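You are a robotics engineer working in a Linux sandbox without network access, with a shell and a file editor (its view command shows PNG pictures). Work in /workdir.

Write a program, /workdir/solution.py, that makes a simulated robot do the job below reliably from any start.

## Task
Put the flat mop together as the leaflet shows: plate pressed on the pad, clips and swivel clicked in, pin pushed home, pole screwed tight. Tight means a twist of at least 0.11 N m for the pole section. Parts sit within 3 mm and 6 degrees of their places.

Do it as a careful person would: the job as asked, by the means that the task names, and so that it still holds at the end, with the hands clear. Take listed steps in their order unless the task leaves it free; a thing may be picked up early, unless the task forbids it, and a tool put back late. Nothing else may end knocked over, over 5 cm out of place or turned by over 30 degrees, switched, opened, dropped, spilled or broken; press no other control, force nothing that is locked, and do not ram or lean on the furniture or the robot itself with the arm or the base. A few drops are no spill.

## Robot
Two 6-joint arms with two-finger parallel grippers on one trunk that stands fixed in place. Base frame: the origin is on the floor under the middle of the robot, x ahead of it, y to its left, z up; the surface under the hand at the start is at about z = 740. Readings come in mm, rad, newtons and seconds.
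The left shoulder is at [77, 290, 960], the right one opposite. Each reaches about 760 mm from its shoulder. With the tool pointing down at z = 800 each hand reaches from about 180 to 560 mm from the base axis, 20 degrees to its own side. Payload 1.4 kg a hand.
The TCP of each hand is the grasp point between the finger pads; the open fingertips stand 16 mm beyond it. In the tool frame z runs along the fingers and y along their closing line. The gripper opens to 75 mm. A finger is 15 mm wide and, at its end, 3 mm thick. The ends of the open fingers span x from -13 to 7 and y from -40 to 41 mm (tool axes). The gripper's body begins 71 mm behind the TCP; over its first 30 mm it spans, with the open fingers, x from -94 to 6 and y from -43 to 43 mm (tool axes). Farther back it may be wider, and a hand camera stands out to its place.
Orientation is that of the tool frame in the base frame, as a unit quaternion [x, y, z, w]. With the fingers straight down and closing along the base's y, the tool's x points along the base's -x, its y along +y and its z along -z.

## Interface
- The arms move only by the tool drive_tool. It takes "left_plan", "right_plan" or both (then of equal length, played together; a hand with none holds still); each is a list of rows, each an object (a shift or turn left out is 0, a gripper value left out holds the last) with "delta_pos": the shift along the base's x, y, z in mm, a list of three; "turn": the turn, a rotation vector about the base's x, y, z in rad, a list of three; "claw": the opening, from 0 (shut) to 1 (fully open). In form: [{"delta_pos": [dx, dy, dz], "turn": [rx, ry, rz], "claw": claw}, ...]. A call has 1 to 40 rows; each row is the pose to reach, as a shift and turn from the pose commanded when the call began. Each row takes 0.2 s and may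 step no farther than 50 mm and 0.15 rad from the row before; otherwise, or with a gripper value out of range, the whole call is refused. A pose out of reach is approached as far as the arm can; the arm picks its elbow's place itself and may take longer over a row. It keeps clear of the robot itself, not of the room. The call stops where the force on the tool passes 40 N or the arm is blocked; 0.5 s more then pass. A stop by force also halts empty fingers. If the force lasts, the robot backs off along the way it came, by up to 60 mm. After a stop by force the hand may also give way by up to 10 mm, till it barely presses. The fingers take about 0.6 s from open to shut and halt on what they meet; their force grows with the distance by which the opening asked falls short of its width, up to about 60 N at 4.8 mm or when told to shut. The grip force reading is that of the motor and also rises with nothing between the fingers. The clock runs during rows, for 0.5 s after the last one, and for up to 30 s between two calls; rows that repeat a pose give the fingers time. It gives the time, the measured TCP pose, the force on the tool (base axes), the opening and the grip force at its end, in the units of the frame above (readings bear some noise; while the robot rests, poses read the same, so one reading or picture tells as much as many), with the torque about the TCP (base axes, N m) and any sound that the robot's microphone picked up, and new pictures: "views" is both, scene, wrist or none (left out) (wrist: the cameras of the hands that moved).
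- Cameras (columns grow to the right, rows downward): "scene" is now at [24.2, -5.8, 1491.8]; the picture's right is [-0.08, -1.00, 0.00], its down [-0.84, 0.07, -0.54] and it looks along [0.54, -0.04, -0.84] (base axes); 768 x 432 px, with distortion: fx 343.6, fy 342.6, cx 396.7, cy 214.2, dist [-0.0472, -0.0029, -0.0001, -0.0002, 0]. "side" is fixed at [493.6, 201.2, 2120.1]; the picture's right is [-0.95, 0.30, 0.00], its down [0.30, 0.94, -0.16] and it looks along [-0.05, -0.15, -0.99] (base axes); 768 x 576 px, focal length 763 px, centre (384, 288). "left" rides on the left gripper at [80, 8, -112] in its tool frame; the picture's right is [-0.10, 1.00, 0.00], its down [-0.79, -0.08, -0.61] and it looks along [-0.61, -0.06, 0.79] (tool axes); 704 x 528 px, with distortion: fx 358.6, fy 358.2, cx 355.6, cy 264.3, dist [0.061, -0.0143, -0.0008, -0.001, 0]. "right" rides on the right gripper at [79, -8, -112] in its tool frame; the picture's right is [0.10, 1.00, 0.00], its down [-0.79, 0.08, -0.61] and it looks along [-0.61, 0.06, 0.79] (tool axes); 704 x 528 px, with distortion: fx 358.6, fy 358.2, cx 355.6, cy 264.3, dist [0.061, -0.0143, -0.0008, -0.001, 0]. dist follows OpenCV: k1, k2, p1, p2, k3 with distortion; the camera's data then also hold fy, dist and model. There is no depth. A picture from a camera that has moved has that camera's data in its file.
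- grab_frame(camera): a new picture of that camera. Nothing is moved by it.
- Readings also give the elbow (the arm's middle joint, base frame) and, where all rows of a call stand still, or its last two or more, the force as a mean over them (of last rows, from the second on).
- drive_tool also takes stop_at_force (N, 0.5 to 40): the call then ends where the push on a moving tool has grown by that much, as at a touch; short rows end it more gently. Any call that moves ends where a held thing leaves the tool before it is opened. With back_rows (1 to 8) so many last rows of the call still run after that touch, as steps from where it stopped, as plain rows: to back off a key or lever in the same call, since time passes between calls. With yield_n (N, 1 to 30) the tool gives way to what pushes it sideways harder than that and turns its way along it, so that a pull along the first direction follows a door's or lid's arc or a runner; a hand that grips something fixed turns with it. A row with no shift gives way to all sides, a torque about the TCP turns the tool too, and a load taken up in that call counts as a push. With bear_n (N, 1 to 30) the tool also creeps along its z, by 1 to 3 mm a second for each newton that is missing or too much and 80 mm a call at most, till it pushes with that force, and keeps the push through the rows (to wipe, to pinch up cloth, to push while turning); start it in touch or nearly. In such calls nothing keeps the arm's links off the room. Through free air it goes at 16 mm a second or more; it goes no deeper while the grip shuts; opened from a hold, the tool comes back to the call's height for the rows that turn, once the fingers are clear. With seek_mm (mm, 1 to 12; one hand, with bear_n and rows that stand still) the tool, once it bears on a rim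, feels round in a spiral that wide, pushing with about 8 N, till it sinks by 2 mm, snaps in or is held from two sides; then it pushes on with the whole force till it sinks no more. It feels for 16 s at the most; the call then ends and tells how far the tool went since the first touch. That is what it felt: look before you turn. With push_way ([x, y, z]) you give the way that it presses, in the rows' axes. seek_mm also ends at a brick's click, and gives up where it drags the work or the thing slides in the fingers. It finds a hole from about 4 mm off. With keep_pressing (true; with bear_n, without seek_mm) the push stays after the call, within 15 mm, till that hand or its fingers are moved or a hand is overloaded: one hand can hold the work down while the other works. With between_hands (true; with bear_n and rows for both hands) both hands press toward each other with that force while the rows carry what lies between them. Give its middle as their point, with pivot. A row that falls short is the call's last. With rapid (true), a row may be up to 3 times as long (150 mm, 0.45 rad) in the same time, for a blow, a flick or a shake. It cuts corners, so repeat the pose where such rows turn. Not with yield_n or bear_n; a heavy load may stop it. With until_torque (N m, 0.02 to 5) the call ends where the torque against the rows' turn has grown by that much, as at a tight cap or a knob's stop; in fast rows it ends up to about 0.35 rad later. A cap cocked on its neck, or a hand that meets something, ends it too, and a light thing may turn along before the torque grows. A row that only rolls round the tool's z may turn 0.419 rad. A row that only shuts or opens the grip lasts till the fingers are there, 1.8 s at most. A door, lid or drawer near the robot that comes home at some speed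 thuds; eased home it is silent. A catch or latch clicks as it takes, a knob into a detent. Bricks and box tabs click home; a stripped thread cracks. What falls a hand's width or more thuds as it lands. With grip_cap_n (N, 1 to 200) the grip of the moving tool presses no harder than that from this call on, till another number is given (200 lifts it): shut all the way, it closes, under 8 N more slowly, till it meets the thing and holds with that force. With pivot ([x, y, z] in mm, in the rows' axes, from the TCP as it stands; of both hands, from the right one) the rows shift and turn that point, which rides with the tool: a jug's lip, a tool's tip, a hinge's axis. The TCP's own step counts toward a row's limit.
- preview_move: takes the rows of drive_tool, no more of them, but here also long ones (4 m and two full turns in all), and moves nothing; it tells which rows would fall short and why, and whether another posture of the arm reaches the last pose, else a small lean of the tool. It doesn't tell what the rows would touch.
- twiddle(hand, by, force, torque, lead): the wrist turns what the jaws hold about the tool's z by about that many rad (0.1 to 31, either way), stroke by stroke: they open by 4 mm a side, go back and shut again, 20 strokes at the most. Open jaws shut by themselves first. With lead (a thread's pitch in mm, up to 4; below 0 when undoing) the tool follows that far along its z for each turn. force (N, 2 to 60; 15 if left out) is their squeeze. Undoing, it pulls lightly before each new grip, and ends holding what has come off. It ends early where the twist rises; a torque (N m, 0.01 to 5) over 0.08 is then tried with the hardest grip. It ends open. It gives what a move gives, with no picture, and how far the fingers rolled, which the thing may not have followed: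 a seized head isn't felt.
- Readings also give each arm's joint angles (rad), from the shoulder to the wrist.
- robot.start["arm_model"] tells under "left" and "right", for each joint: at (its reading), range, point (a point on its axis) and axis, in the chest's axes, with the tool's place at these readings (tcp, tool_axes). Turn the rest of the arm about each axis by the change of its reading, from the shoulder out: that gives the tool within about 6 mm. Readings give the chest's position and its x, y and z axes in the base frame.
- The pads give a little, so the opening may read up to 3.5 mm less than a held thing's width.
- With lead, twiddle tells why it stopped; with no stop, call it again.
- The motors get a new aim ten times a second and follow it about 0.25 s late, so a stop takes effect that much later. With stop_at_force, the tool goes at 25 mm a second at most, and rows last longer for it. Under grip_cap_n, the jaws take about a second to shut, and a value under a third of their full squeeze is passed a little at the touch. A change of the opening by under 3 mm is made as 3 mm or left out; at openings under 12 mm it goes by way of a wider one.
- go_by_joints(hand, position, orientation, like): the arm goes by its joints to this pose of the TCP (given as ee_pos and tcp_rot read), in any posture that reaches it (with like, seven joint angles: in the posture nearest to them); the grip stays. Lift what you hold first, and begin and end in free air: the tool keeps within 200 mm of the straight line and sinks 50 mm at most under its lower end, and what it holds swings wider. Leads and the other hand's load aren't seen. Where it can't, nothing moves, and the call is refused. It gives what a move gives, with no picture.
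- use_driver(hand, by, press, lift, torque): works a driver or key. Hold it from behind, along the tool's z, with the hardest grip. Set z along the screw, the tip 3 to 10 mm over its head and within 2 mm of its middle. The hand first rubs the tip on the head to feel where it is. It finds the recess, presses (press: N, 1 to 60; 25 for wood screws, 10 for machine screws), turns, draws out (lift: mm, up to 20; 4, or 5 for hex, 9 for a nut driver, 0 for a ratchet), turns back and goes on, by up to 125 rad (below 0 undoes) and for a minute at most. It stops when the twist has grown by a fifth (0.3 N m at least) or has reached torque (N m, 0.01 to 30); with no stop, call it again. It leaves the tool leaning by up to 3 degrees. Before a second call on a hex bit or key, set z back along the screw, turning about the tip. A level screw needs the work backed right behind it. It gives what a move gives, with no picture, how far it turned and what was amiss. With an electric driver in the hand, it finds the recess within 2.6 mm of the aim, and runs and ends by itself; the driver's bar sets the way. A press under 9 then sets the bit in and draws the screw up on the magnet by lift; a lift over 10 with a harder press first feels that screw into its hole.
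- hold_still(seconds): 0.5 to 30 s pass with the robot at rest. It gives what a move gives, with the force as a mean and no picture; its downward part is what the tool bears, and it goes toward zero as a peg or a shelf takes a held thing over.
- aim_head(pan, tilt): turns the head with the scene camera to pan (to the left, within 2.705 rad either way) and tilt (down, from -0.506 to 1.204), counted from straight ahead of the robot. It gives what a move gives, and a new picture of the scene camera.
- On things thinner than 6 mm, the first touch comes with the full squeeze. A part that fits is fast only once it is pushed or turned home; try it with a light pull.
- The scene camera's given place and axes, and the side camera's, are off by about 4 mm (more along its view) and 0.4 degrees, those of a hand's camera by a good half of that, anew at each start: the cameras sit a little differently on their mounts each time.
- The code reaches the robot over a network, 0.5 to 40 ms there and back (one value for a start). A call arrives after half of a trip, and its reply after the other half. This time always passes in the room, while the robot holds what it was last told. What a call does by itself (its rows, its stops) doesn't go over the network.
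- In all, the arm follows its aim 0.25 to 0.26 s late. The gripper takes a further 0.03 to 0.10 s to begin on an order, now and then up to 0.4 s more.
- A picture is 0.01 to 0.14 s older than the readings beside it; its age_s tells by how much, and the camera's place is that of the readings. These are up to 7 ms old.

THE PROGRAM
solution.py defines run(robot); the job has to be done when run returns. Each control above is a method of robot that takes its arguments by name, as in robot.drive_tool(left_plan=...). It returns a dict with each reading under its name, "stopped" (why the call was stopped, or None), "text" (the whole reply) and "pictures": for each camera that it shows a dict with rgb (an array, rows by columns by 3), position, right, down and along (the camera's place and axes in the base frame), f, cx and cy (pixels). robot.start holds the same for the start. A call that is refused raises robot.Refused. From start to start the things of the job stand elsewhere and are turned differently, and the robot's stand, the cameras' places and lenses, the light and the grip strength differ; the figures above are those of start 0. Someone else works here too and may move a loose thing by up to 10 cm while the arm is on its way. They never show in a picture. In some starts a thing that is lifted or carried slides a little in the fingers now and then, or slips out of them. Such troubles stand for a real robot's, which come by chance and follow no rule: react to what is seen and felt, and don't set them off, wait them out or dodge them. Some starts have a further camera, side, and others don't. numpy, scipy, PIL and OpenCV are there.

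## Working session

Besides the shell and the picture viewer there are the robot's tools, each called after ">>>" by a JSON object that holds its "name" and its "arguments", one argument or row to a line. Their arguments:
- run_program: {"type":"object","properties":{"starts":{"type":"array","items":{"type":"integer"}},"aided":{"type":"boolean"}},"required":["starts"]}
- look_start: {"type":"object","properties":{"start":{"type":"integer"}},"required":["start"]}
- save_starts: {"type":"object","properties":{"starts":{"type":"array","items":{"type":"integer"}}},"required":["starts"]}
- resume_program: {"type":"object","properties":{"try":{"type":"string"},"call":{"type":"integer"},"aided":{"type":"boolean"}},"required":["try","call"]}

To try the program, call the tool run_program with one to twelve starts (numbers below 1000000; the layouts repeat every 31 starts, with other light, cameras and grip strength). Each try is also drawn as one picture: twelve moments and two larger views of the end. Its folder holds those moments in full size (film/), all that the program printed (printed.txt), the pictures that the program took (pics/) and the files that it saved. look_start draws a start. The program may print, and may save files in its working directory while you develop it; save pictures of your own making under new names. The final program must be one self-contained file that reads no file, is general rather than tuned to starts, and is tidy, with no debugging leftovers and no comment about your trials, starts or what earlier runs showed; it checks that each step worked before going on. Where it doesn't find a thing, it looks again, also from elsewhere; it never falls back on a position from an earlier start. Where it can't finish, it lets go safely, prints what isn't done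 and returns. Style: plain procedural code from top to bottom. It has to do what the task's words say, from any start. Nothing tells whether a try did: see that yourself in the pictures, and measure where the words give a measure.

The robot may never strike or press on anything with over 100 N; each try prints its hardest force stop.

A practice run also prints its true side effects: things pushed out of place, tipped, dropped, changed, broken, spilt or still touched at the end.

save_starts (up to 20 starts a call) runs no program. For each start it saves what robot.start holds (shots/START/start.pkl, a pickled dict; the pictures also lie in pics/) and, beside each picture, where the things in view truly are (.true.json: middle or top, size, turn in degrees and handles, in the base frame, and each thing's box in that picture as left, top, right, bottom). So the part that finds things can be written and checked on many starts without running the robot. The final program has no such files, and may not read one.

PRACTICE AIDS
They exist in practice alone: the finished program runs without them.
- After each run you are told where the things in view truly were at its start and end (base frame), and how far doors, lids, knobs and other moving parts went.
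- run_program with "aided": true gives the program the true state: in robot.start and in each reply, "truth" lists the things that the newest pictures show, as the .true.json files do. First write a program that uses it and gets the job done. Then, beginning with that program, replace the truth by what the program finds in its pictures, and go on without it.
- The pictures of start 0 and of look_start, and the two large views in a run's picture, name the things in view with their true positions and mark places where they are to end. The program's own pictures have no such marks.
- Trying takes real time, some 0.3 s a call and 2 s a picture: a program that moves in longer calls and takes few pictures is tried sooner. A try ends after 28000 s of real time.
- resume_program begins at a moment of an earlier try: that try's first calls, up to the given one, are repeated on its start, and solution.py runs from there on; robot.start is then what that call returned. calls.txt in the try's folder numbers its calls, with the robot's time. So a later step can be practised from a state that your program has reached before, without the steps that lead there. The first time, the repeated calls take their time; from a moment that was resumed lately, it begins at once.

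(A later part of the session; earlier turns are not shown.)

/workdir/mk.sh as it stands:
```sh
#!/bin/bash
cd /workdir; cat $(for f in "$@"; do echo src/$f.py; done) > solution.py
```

View /workdir/v/a.png

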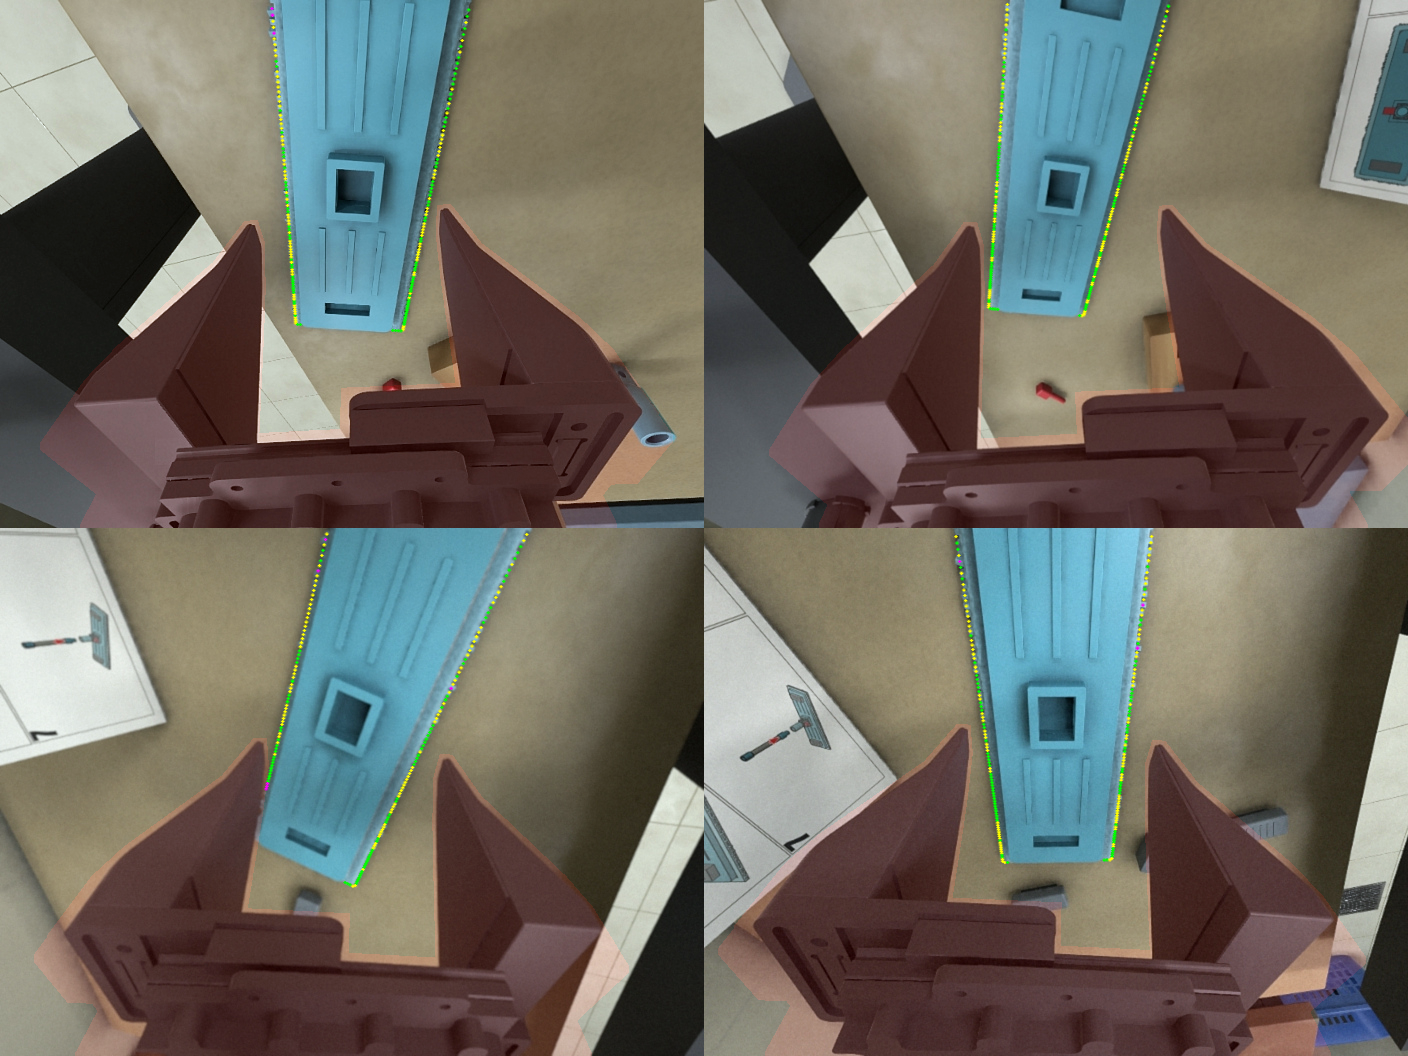

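```bash
cd /workdir && ls src && wc -l src/*.py && cat b.sh && cat p.sh
```

```text
a_kin.py
b_parts.py
b_shapes.py
c_plan.py
cut.sh
d_vision.py
e1.py
e2.py
e3.py
e4.py
e5.py
e6.py
e7.py
e8.py
e9.py
e_robot.py
f_see.py
g_find.py
h_grasp.py
i_handle.py
j_steps.py
m1.py
old_kin.py
x_dev.py
x_dog.py
x_log.py
   213 src/a_kin.py
   106 src/b_parts.py
    86 src/b_shapes.py
   222 src/c_plan.py
   194 src/d_vision.py
    40 src/e1.py
    43 src/e2.py
    32 src/e3.py
    35 src/e4.py
    26 src/e5.py
    43 src/e6.py
    33 src/e7.py
    70 src/e8.py
    32 src/e9.py
   249 src/e_robot.py
   211 src/f_see.py
   295 src/g_find.py
   184 src/h_grasp.py
   204 src/i_handle.py
   595 src/j_steps.py
    11 src/m1.py
   140 src/old_kin.py
    99 src/x_dev.py
    21 src/x_dog.py
    71 src/x_log.py
  3255 total
#!/bin/bash
cd /workdir; ./mk.sh a_kin b_shapes b_parts c_plan d_vision e_robot f_see g_find h_grasp i_handle j_steps x_dog x_log "$@"; python3 -m py_compile solution.py && python3 -m pyflakes solution.py 2>/dev/null | head
#!/bin/bash
# p.sh RUN START [from-pattern] : compact printed log
f=$(ls -d /workdir/runs/$(printf %03d $((10#$1)))_start$2)/printed.txt
sed -n "/${3:-.}/,\$p" $f | grep -v -e calibrate -e '^ *$' -e 'stops so far.: [^}]*}$' -e 'survey \[\]' -e '\] x \[' | sed -e 's/array//g' -e 's/  */ /g' -e 's/\.0\([], ]\)/\1/g' | cut -c1-${W:-210}
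```

```bash
cd /workdir && cat src/j_steps.py
```

```text
# ---------------------------------------------------------------- putting a held part into its seat

FORK_SEAT = pose(None, (0, 0, 3.5))
SEATS = {"clip": [pose(None, (s * SLOT_AT, 0, PLATE_TOP - 7.3)) for s in (1, -1)], "fork": [FORK_SEAT],
         "socket": [shifted(FORK_SEAT, (HOLE_AT - 14) * UP)],
         "pin": [pose(spin(2, a)) @ pose(None, (0, -13, 3.5 + HOLE_AT)) for a in (0, math.pi)],
         "pole": [shifted(FORK_SEAT, (HOLE_AT + 70 - STUB) * UP)]}

# For each kind of part, in mm: how deep its seat is, how well it has to be lined up, how far past the rim the first
# and the second push are aimed, and how much may then be left to go and how far it may be off the seat's line.
ENTRIES = {"clip": (8, 0.6, 9, 0, 5.5, 2.2), "fork": (20.5, 0.6, 9, 22, 16.0, 2.2), "socket": (26, 0.6, 9, 29, 2.0, 1.6),
           "pin": (32, 0.8, 6, 0, 32.8, 1.4), "pole": (26, 1.2, 10, 20, 17.0, 9.0)}
GAP = 4.5


def watch(hand, point, name, toward, distance, slope, room=22):
    """Bring the other hand's camera to see a point where this hand works. Tells whether it could."""
    S["busy"] = {hand}
    for _ in range(2):
        q, _ = viewpoint(OTHER[hand], point, name, distance, slope=slope, room=room, toward=toward)
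        if q is not None:
            travel(OTHER[hand], q, 75.0)
            S["busy"].add(OTHER[hand])
            return True
    park(OTHER[hand])
    return False


def onlooker_view(hand):
    """The other hand's view of the mop, brought into line with where the mop is thought to be."""
    view = dict(hand_view(OTHER[hand]), loose=belief(5, 1.2))
    fit([view], [body(mop_pieces(), S["at"]["plate"], belief(0.1, 0.01))], surroundings("plate", *S["seat"]), (24, 16, 10, 7, 5))
    return view


def sight_seat(hand, seat, earlier=(), strict=True):
    """Measure the held part against the mop, with the other hand's camera too if that is near. Gives the part's goal."""
    views, name = [hand_view(hand), *earlier], S["load"][hand][0]
    if OTHER[hand] in S["busy"]:
        views.append(onlooker_view(hand))
    mop = body(mop_pieces(), S["at"]["plate"], belief((2.5, 2.5, 2), (0.4, 0.4, 0.7)))
    held, mop = fit(views, [held_body(hand), mop], surroundings(name, "plate", *S["seat"]), (14, 10, 7, 5, 3, 2, 2))
    note('seat', name, round(held['score'], 2), round(mop['score'], 2), D(twist(inv(mop['T'] @ seat) @ held['T'], np.eye(4))), truly('plate', kind_of(name).replace('pole', 'section')))
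    if strict and (mop["score"] < 0.3 or held["score"] < 0.25):
        raise Trouble(f"the {kind_of(name)} or the mop isn't where it should be")
    note_grip(hand, held["T"])
    if mop["score"] > 0.3:
        put("plate", mop["T"])
    return S["at"]["plate"] @ seat


def short_of(name, goal):
    """How far a part still has to go into its seat, and how far it is off that line."""
    off, way = goal[:3, 3] - S["at"][name][:3, 3], way_in(name, goal)
    return off @ way, np.linalg.norm(off - (off @ way) * way)


def line_up(hand, target, gap, tolerance, bias):
    """Run up to a gap before a target, stroke after stroke, till the held part arrives in line. Gives the tool's pose and the bias."""
    name = S["load"][hand][0]
    T = tool_for(hand, shifted(target, -gap * way_in(name, target)))
    for k in range(10):
        lack = come_in(hand, T, way_in(name, target), 0, bias)
        note('stroke', k, (S['at'][name] - target)[:3, 3])
        if short_of(name, target)[1] < tolerance + 0.08 * k:
            break
        bias = bias + lack / min(k + (2.5 if bias.any() else 1.5), 3)
    return T, bias


def insert(hand, seat, goal, aim=sight_seat):
    """Bring the held part into its seat without force: measure, line up before the rim, go on, and see that it went in."""
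    name, bias = S["load"][hand][0], np.zeros(6)
    depth, tolerance, first, second, most_left, most_aside = ENTRIES[kind_of(name)]
    way = way_in(name, goal)
    for number in range(12):
        come_in(hand, tool_for(hand, shifted(goal, -(depth + 10) * way)), way, 0, bias)
        check_grip(hand)
        target = shifted(aim(hand, seat), np.cross(way, S["rng"].normal(0, min(0.9, 0.25 * number), 3)))
        T, bias = line_up(hand, target, depth + GAP, tolerance, bias)
        for start, beyond in ((0, GAP + first), (GAP + first, GAP + second))[:1 + (second > 0)]:
            come_in(hand, T, way, beyond, bias, start)
            note('went on', (S['at'][name] - target)[:3, 3])
            goal = sight_seat(hand, seat)
            left, aside = short_of(name, goal)
            if left > depth - 2.5:
                break
        note('insert', name, number, round(left, 1), round(aside, 1), S['force'][hand])
        if left < most_left and aside < most_aside:
            return goal
    raise Trouble(f"the {kind_of(name)} doesn't go into its place")


def bring(name, seats, short=0.0):
    """Fetch a part and carry it to before one of its seats, wherever the mop then lies. Gives the hand and the seat."""
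    inspect("plate")
    seats, depth = [T for seat in seats for T in twins(name, seat)], ENTRIES[kind_of(name)][0]

    def goals():
        return [shifted(T, -short * way_in(name, T)) for T in S["at"]["plate"] @ seats]

    hand, goal = fetch(name, goals, depth + 30 - short)
    seat = seats[np.abs(np.array(goals()) - goal).sum((1, 2)).argmin()]
    for _ in range(3):
        goal = S["at"]["plate"] @ seat
        carry(hand, shifted(goal, -(depth + 20) * way_in(name, goal)))
        if name == "pole" and watch(hand, apply(goal, 35 * UP), name, SIDE[hand] * EY, (200, 260), (25, 45), 35):
            found = spot_plate(hand_view(OTHER[hand]))
        else:
            found = spot_plate(hand_view(hand))
        put(name, tool(hand) @ S["load"][hand][1])
        if found and np.linalg.norm((S["at"]["plate"] @ seat - goal)[:3, 3]) < 8:
            return hand, seat
    raise Trouble("the mop isn't where it was seen")


def leave_in(hand, seat):
    """Let go of a part that now sits on the mop."""
    S["seat"][S["load"][hand][0]] = seat
    settle_mop(2, 0.5)
    let_go(hand)


def look_in_seat(name, point):
    """Measure from two sides how a part sits on the mop. Gives its twist off its seat in the plate's axes, or None."""
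    seat, lines, views = S["seat"][name], [], []
    for side in (1, -1, 0):
        toward = side * S["at"]["plate"][:3, 0] + 0.4 * EX
        view = len(views) < 2 and close_view(name, apply(S["at"]["plate"] @ seat, point), (170, 230), (22, 45), lines, toward)
        result = view and spot_plate(view)
        if result:
            views.append(dict(view, T=inv(result["T"]) @ view["T"]))
    if not views:
        raise Trouble("the mop isn't where it was seen")
    plate = S["at"]["plate"]
    views = [dict(view, T=plate @ view["T"], loose=belief(1, 0.2)) for view in views]
    bodies = [body([(form_of(name), np.eye(4))], plate @ seat, belief(5, 4)), body(mop_pieces(name), plate, belief(0.1, 0.02))]
    part = fit(views, bodies, surroundings("plate", *S["seat"]), (14, 10, 7, 5, 3, 2, 2))[0]
    note('in seat', name, len(views), round(part['score'], 2), round(part['count']), D(twist(inv(plate) @ part['T'], seat)), truly('plate', kind_of(name).replace('pole', 'section')))
    return twist(inv(plate) @ part["T"], seat) if part["score"] > 0.35 else None


def unseat(name, steps):
    """A part has turned out not to be in its seat: it is a loose thing again, and these steps are to be done anew."""
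    del S["seat"][name]
    S["upset"].add(name)
    S["done"] -= set(steps)
    raise Trouble(f"the {kind_of(name)} isn't in its place")


# ---------------------------------------------------------------- the steps of the leaflet


def prepare():
    """Find the table and the things on it, and learn the arms' errors."""
    for pan in (0.0, 0.5, -0.5):
        call("aim_head", pan=pan, tilt=1.0)
        view = head_view()
        if not pan:
            find_table(view)
        matches = survey(view, [name for name in THINGS if name not in S["at"]])
        note('survey', {name: round(m, 2) for name, m in matches.items()})
        if "plate" in S["at"]:
            break
    else:
        hunt("plate")
    if pan:
        call("aim_head", pan=0.0, tilt=1.0)
    plate_may_have_moved(2.0, 0.5)
    for hand in HANDS:
        calibrate(hand)
    for name in PARTS:
        if name not in S["at"]:
            hunt(name)


def clear_off(name, room):
    """Move the small parts aside that lie on the plate or the pad or right beside it."""
    for part in SMALL_PARTS:
        points = apply(inv(S["at"][name]), apply(S["at"][part], form_of(part)["core"]))
        if (np.abs(points[:, :2]) < np.add(corners_of(name).max(0)[:2], room)).all(1).any():
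            move_aside(part)


def pad_views(hand):
    """Views of the held plate over the pad, from both sides of the end that the other hand can get at."""
    pad, views = S["at"]["pad"], []
    end = pad[:3, 0] * np.sign(pad[1, 0] * SIDE[OTHER[hand]])
    for side in (-0.8, 0.8):
        if watch(hand, pad[:3, 3] + 125 * end + 15 * UP, "plate", side * EX - end, (220, 300), (35, 55), 30):
            views.append(dict(hand_view(OTHER[hand]), loose=belief(4, 0.6)))
    return views or [dict(head_view(), loose=belief(8, 0.5))]


def sight_pad(hand, views):
    """Measure the held plate against the pad. Tells whether the pad lies on the table under it."""
    pad = body([(FORMS["pad"], np.eye(4))], S["at"]["pad"], belief((4, 4, 1.5), (0.3, 0.3, 1.5)))
    plate, pad = fit([hand_view(hand), *views], [held_body(hand), pad], surroundings("plate", "pad"), (16, 12, 9, 7, 5, 3, 2, 2))
    note('pad', len(views), round(plate['score'], 2), round(pad['score'], 2), round(pad['count']), D(twist(plate['T'], nearest_twin('plate', shifted(pad['T'], 9 * UP), plate['T']))), truly('pad', 'plate'))
    if plate["score"] < 0.35:
        raise Trouble("the plate doesn't sit well in the fingers")
    note_grip(hand, plate["T"])
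    if pad["score"] > 0.2:
        put("pad", pad["T"])
    return pad["score"] > 0.2


def pad_hangs_on(views):
    """Tell whether the pad's border shows round the lifted plate."""
    border = np.vstack([samples((-170, s * 52.5, 0), (170, s * 52.5, 0), 6) for s in (1, -1)]
                       + [samples((s * 170, -52.5, 0), (s * 170, 52.5, 0), 3) for s in (1, -1)])
    tints = []
    for view in views:
        image = np.where(silhouette(view, ["plate"], 1) | (view["free"] == 0), np.nan, tint(view["rgb"]))
        pixels = project(view, apply(S["at"]["plate"], border))[None].astype(np.float32)
        tints += [value for value in cv2.remap(image, pixels, None, cv2.INTER_NEAREST, borderValue=np.nan)[0] if np.isfinite(value)]
    note('lifted', len(tints), tints and np.percentile(tints, (10, 50, 90)))
    return len(tints) > 10 and np.median(tints) > 0


def land_plate(hand, goal):
    """Line the plate up over the pad and bring it down till it just touches."""
    bias = np.zeros(6)
    for gap in (9.0, GAP, GAP, GAP, GAP):
        T, bias = line_up(hand, goal, gap, 0.55 if gap == GAP else 1.2, bias)
        check_load(hand)
        left, aside = short_of("plate", goal)
        if aside < 0.9 and left < GAP + 2:
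            break
    come_in(hand, T, -UP, left + 1, bias, 0)
    note('went on', left, (S['at']['plate'] - goal)[:3, 3])


def lay_plate():
    """Set the plate on the pad and press it, till the pad comes up with it."""
    clear_off("plate", 8)
    clear_off("pad", 12)
    if np.linalg.norm((S["at"]["plate"] - S["at"]["pad"])[:2, 3]) > 40:
        inspect("pad")
    hand, goal = fetch("plate", lambda: twins("plate", shifted(level(S["at"]["pad"], TABLE), PAD_TOP * UP)))
    seat, pressed = inv(level(S["at"]["pad"], TABLE)) @ goal, False
    carry(hand, shifted(goal, 32 * UP))
    for force in (26, 32, 36, 36, None):
        views = pad_views(hand)
        lying = sight_pad(hand, views)
        if not lying and not pad_hangs_on(views):
            raise Trouble("the pad isn't where it was seen")
        if pressed and not lying:
            S["seat"]["pad"] = inv(seat)
            return put("plate", S["at"]["plate"])
        if force:
            land_plate(hand, S["at"]["pad"] @ seat)
            T = tool(hand)
            pressed = press((hand, T, -force * UP), ramp=6)
            press((hand, T, 0 * UP), ramp=8)
            slide(hand, shifted(T, 34 * UP), free=False)
            check_grip(hand)
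    raise Trouble("the pad doesn't stick to the plate")


def bench_cost(places):
    """How awkward it is for the later steps to have the mop lie at these places."""
    turn = wrap(np.arctan2(places[:, 1, 0], places[:, 0, 0]) - heading(BENCH), math.pi)
    return (np.linalg.norm((places[:, :2, 3] - BENCH[:2, 3]) / (40, 55), axis=1) ** 2 + (turn / 0.2) ** 2
            + 0.6 * mop_room_cost(places, ("plate", "pad")))


def move_to_bench():
    """Set the mop down where both hands can work on it."""
    hand = holder_of("plate")
    if hand is None:
        inspect("plate")
        if plate_lies_flat() and bench_cost(S["at"]["plate"][None])[0] < 4:
            return
        hand, _ = fetch("plate", lambda: twins("plate", BENCH))
    places = np.array([pose(spin(2, a + half) @ BENCH[:3, :3], BENCH[:3, 3] + (x, y, 0)) for x in range(-75, 121, 15)
                       for y in range(-140, 101, 20) for a in (-0.3, -0.15, 0, 0.15, 0.3, 0.45) for half in (0, math.pi)])
    cost = bench_cost(places) + 0.2 * np.abs(wrap(np.arctan2(places[:, 1, 0], places[:, 0, 0]) - heading(S["at"]["plate"])))
    T = tool_for(hand, places)
    for poses in (T, shifted(T, 25 * UP), shifted(T, -STANDOFF * T[:, :3, 2])):
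        cost[~joints_for(hand, poses, 0.07)[1]] = np.inf
    note('bench', places[cost.argmin()][:3, 3], np.degrees(heading(places[cost.argmin()])), cost.min())
    set_down(hand, places[cost.argmin()] if np.isfinite(cost.min()) else level(S["at"]["plate"], plate_height()))


def clicked():
    heard = re.findall("snap|click|pop", " ".join(S["sounds"]))
    return bool(heard) and heard[-1] != "pop"


def click_in(name):
    """Push a clip or the fork into its seat, harder and harder and at last rocking it, till it clicks."""
    taken = [seat[:3, 3] for seat in S["seat"].values()]
    hand, seat = bring(name, [T for T in SEATS[kind_of(name)] if all(np.linalg.norm(T[:3, 3] - p) > 1 for p in taken)])
    S["sounds"].clear()
    insert(hand, seat, S["at"]["plate"] @ seat)
    T = tool(hand)
    for force, rock in ((6, 0), (11, 0), (15, 0), (19, 0), (24, 0), (29, 0), (29, 0.2), (29, -0.2), (34, 0)):
        if not clicked():
            press((hand, T, -force * UP, rock * T[:3, 1]))
            note('press', force, S['force'][hand], S['sounds'])
    press((hand, T, -2 * UP), ramp=6)
    if not clicked():
        raise Trouble(f"the {kind_of(name)} doesn't click")
    leave_in(hand, seat)
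    if not clicked():
        unseat(name, ())


def set_socket():
    hand, seat = bring("socket", SEATS["socket"])
    insert(hand, seat, S["at"]["plate"] @ seat)
    leave_in(hand, seat)
    check_socket()


def check_socket():
    off = look_in_seat("socket", 45 * UP)
    if off is None or np.linalg.norm(off[:3]) > 2.5 or np.linalg.norm(off[3:5]) > 0.1:
        unseat("socket", ("socket set in the fork",))


def shows(hand, T, point):
    """Whether a hand's camera has a point in sight past its shut fingers, for an array of tool poses, and the sight lines."""
    camera = T @ S["mount"][hand]
    seen = (inv(camera) @ np.r_[point, 1])[:, :3]
    across, down = seen[:, 0] / np.maximum(seen[:, 2], 1), seen[:, 1] / np.maximum(seen[:, 2], 1)
    free = (np.abs(across) < 0.75) & (np.abs(down) < 0.55) & ((down < -0.15) | (np.abs(across) > 0.25 + 0.3 * down))
    return free, (point - camera[:, :3, 3]) / np.linalg.norm(seen, axis=1)[:, None]


HOLD, BRACE = 30.0, 13.0


def hold_down(hand, sweep, point, way):
    """Set shut fingers on the plate where they can hold it against a push and see a point, clear of the other arm's commands."""
    rng, n, plate, force = S["rng"], 20000, S["at"]["plate"], -HOLD * UP - BRACE * way
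    along = rng.uniform(35, 112, n)
    tips = apply(plate, np.column_stack([along * np.sign(plate[1, 0] * SIDE[hand]), rng.uniform(-28, 28, n), np.full(n, PLATE_TOP)]))
    R = spin(2, rng.uniform(-math.pi, math.pi, n)) @ spin(1, rng.uniform(0.1, 0.85, n)) @ spin(2, rng.uniform(-math.pi, math.pi, n)) @ TOOL_DOWN
    T = pose(R, tips - R @ (1, 0, 15) + UP * (5.6 * np.abs(R[:, 2, :1]) + 2.8 * np.abs(R[:, 2, 1:2])))
    q, ok = joints_for(hand, T, 0.1)
    above, ok_above = joints_for(hand, shifted(T, 25 * UP), 0.05)
    T, q, above, along = (a[ok & ok_above] for a in (T, q, above, along))
    in_view, sight = shows(hand, T, point)
    share = bearable(hand, q, force)
    leant = q + share[:, None] * (tip_slopes(hand, q) @ force) / STIFFNESS / 1000
    holding = share * (0.58 * HOLD + BRACE) * (1 - along / 175)
    cost = -np.minimum(holding, 20) + 6 * ~in_view + 12 * np.maximum(0, 0.1 - sight @ way) + 4 * (sight @ way) ** 2
    best = np.argsort(cost)[:3000]
    for postures, theirs in itertools.product((leant, q, above), sweep):
        if len(best):
            best = best[arm_gaps(hand, *arm_balls(hand, postures[best], hand_balls(hand, 0.0)), theirs) > 10][:600]
    for postures, skip, least in ((q, ("plate",), 10), (above, (), 10), (q, (), -2)):
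        if len(best):
            best = best[clearance(hand, postures[best], 0.0, skip=skip, alone=True) > least]
    if not len(best):
        raise Trouble("no room to hold the mop down")
    note('hold', holding[best[0]], in_view[best[0]], sight[best[0]] @ way, along[best[0]], np.degrees(q[best[0]]).round())
    S["busy"].update(HANDS)
    set_grip(hand, 0.0)
    travel(hand, above[best[0]])
    come_in(hand, T[best[0]], -UP, 5.0)
    rest = tool(hand)
    press((hand, rest, -10 * UP))
    return rest


def start_pin():
    """Push the pin about halfway in while the other hand holds the mop."""
    hand, seat = bring("pin", SEATS["pin"], 12)
    goal, other = sight_seat(hand, seat), OTHER[hand]
    way = way_in("pin", goal)
    sweep = [leaning(hand, tool_for(hand, shifted(goal, -left * way)), force * way) for left, force in ((60, 0), (30, 0), (14, 0), (22, 20))]
    rest = hold_down(other, sweep, goal[:3, 3] - 5 * way, way)
    try:
        for _ in range(3):
            goal = insert(hand, seat, goal)
            for force in range(4, 26, 2):
                left, aside = short_of("pin", goal)
                if left < 17 or aside > 3 or not press((hand, tool_for(hand, shifted(goal, -left * way)), force * way),
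                                                       (other, rest, -min(HOLD, 10 + 2 * force) * UP - min(BRACE, 0.7 * force) * way)):
                    break
                goal = sight_seat(hand, seat, strict=False)
                note('press', force, S['force'][hand], S['force'][other])
            press((hand, tool_for(hand, shifted(goal, -short_of("pin", goal)[0] * way)), way), (other, rest, -10 * UP), ramp=8)
            left, aside = short_of("pin", sight_seat(hand, seat, strict=False))
            if left < 22 and aside < 3:
                break
        else:
            raise Trouble("the pin doesn't go in")
    except Trouble:
        slide(hand, shifted(tool(hand), -25 * way), free=False)
        raise
    leave_in(hand, seat @ pose(None, (0, -left, 0)))
    press((other, rest, 0 * UP), ramp=6)
    slide(other, shifted(tool(other), 35 * UP), free=False)
    park(other)


def squeeze_pose(seat, left):
    """A hand and a tool pose (in the plate's frame) whose fingers close on the pin's head and, beside its hole, on the fork."""
    way, choices = (S["at"]["plate"] @ seat)[:3, 1], []
    for hand, slant, flip in itertools.product(HANDS, np.radians(np.r_[-56:-15:4, 16:57:4]), (0, math.pi)):
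        R = spin(1, slant) @ spin(2, flip) @ TOOL_DOWN
        local = pose(seat[:3, :3] @ R, apply(seat, (0, (5 - left) / 2, 0) - R @ (1, 0, 15 + 6.3)))
        T = S["at"]["plate"] @ local
        q, ok = joints_for(hand, np.array([T, shifted(T, -STANDOFF * T[:3, 2]), shifted(T, left / 2 * way)]), 0.05)
        if ok.all() and min(clearance(hand, q[:2], min(75, 58 + left), alone=True).min(),
                            clearance(hand, q[2], 47.0, skip=("pin", "fork"), alone=True)[0]) > 0.5:
            margin = np.minimum(q[0] - Q_LOW, Q_HIGH - q[0])
            choices.append((2 * np.exp(-margin / 0.15).sum() + 4 * abs(abs(slant) - 0.65) + 0.5 * S["rng"].random(), hand, local))
    if not choices:
        raise Trouble("no room to push the pin home")
    return min(choices, key=lambda choice: choice[0])[1:]


def pin_seat():
    """The pin's seat on the side where it sticks, and how far it is from home."""
    seat = min(SEATS["pin"], key=lambda T: np.linalg.norm((T - S["seat"]["pin"])[:3, 3]))
    return seat, -(inv(seat) @ S["seat"]["pin"])[1, 3]


def measure_pin():
    off = look_in_seat("pin", -12 * EY)
    if off is None:
        unseat("pin", ("pin started",))
    seat = pin_seat()[0]
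    S["seat"]["pin"] = shifted(S["seat"]["pin"], seat[:3, 1] * (off[:3] @ seat[:3, 1]))
    put("plate", S["at"]["plate"])


def squeeze_pin():
    """Push the pin home by closing the fingers on its head and the fork's far cheek."""
    measure_pin()
    seat, left = pin_seat()
    hand, local = squeeze_pose(seat, left)
    if not approach(hand, "plate", local, min(75, 58 + left)):
        raise Trouble("the mop isn't where it was seen")
    for cap in (14, 22, 30, 42):
        set_grip(hand, 0.0, grip_cap_n=cap)
        note('cap', cap, S['opening'][hand], S['sounds'])
    width = S["opening"][hand]
    if width > 44:
        S["seat"]["pin"] = shifted(S["seat"]["pin"], seat[:3, 1] * (left - max(0, width - 46.8)))
    set_grip(hand, min(75, max(62, width + 12)), grip_cap_n=200)
    slide(hand, shifted(tool(hand), -STANDOFF * tool(hand)[:3, 2]))
    settle_mop(6, 1)
    measure_pin()
    if not 44 < width < 47.8 or pin_seat()[1] > 3:
        raise Trouble("the pin isn't home")


def sight_pole(hand, seat):
    """Measure the pole's end against the socket, with the other hand's camera from two sides."""
    views = []
    for toward in (SIDE[hand] * EY, EX):
        if watch(hand, apply(S["at"]["plate"] @ seat, 35 * UP), "pole", toward, (150, 200), (20, 35), 35):
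            views.append(onlooker_view(hand))
    if views:
        look_at_load(hand, dict(views[0], loose=belief(0.1, 0.01)))
    return sight_seat(hand, seat, views[:1])


def start_pole():
    """Stand the pole in the socket, on its thread; the hand keeps hold of it."""
    hand, seat = bring("pole", SEATS["pole"])
    goal = insert(hand, seat, sight_pole(hand, seat), sight_pole)
    S["seat"]["pole"], S["load"][hand], S["screwing"] = shifted(seat, short_of("pole", goal)[0] * UP), None, hand
    park(OTHER[hand])


def arc(hand, T, point, angle):
    """The postures in which the tool goes round a point by an angle, as far as it can."""
    q, ok = joints_for(hand, orbit(T, point, np.linspace(0, angle, math.ceil(abs(angle) / 0.06) + 1)), 0.06)
    return q[:np.cumprod(ok).sum()]


def swing(hand, path, force):
    rows = led(hand, path) + [give(hand, q, force) for q in path]
    send({hand: (np.vstack([timed(hand, rows[:1], 20.0), rows[1:], rows[-1]]), None)})


def mop_from_above(T):
    """Where the head's camera has the mop, starting from a pose."""
    return fit([head_view()], [body(mop_pieces("pole"), T, belief((8, 8, 3), (0.5, 0.5, 5)))], surroundings("plate", *S["seat"]), (5, 5, 5, 4, 3, 2, 2))[0]["T"]


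def grasp_pole():
    """Take hold of the pole where it stands in the socket. Gives the hand."""
    inspect("plate")
    costs = goal_costs("pole", [S["at"]["pole"]], 10)
    hand = min(HANDS, key=lambda hand: costs[hand][0].min())
    if not np.isfinite(costs[hand][0].min()) or not approach(hand, "pole", GRASPS["pole"]["T"][costs[hand][0].argmin()], 52.0):
        raise Trouble("the pole can't be taken where it stands")
    set_grip(hand, 0.0)
    return hand


def screw_pole():
    """Turn the pole stroke by stroke, a little at a time, till the twist rises or the mop turns along."""
    hand = S.pop("screwing", None) or grasp_pole()
    T, point = tool(hand), apply(S["at"]["plate"], SEATS["pole"][0][:3, 3])
    T = shifted(T, (point - apply(T, 7 * UP)) * (1, 1, 0))
    seen, twists = mop_from_above(S["at"]["plate"]), [0.0, 0.0]
    for stroke in range(16):
        path = arc(hand, T, point, 2.3)
        if len(path) < 10:
            raise Trouble("no room to turn the pole")
        for k in range(1, len(path), 3):
            swing(hand, path[k:k + 3], -3 * UP)
            twists.append(S["torque"][hand][2])
            note('turn', stroke, k, twists[-1], S['force'][hand], round(tool(hand)[2, 3], 1), S['sounds'][-1:])
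            tight = np.mean(twists[-3:]) > TIGHT
            if tight:
                break
        press((hand, tool(hand), 0 * UP))
        set_grip(hand, 52.0)
        now = mop_from_above(seen)
        moved, seen = twist(now, seen) * (1, 1, 0, 0, 0, 1), now
        note('stroke', stroke, D(moved), truly('section', 'socket', 'plate'))
        put("plate", nudged(S["at"]["plate"], moved))
        if tight or moved[5] < -0.1:
            break
        T, point = shifted(T, moved[:3]), point + moved[:3]
        swing(hand, arc(hand, T, point, 2.3)[::-2], 0 * UP)
        come_in(hand, T, T[:3, 2])
        set_grip(hand, 0.0)
        if not 16 < S["opening"][hand] < 31:
            raise Trouble("the fingers have missed the pole")
    else:
        raise Trouble("the pole doesn't get tight")
    slide(hand, shifted(tool(hand), -60 * tool(hand)[:3, 2]))
    S["seat"]["pole"] = shifted(S["seat"]["pole"], UP * (SEATS["pole"][0] - S["seat"]["pole"])[2, 3])
    settle_mop(5, 2)
    off = look_in_seat("pole", 35 * UP)
    if off is None:
        unseat("pole", ("pole stood in the socket",))
    if off[2] > 2.5:
        raise Trouble("the pole isn't screwed home")


TIGHT = 0.16
STEPS = {"things found": prepare, "plate pressed on the pad": lay_plate, "mop laid ready": move_to_bench,
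         "first clip clicked in": lambda: click_in("clip1"), "second clip clicked in": lambda: click_in("clip2"),
         "fork clicked in": lambda: click_in("fork"), "socket set in the fork": set_socket, "pin started": start_pin,
         "pin pushed home": squeeze_pin, "pole stood in the socket": start_pole, "pole screwed tight": screw_pole}


def withdraw():
    """Get both hands out of the work, with nothing left in them, and park them."""
    S["busy"].clear()
    S.pop("screwing", None)
    for hand in sorted(HANDS, key=lambda hand: S["load"][hand] is not None):
        back_off(hand)
    for hand in HANDS:
        park(hand)


def recover():
    withdraw()
    if "things found" in S["done"]:
        look_round()
    if "socket" in S["seat"] and "pin" not in S["seat"]:
        check_socket()


def run(robot):
    begin(robot)
    clear_the_view()
    failures, troubled = dict.fromkeys(STEPS, 0), False
    for _ in range(50):
        step = next((step for step in STEPS if step not in S["done"]), None)
        if step is None or failures[step] >= 8:
            break
        try:
            if troubled:
                recover()
            troubled = False
            note('STEP', step)
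            STEPS[step]()
            S["done"].add(step)
            S["busy"].clear()
        except Trouble as trouble:
            note('TROUBLE', trouble)
            failures[step] += 1
            troubled = True
    try:
        withdraw()
    except Trouble as trouble:
        print("The hands could not be taken clear:", trouble)
    missing = [step for step in STEPS if step not in S["done"]]
    print("Not done: " + ", ".join(missing) if missing else "The mop is put together.")
```

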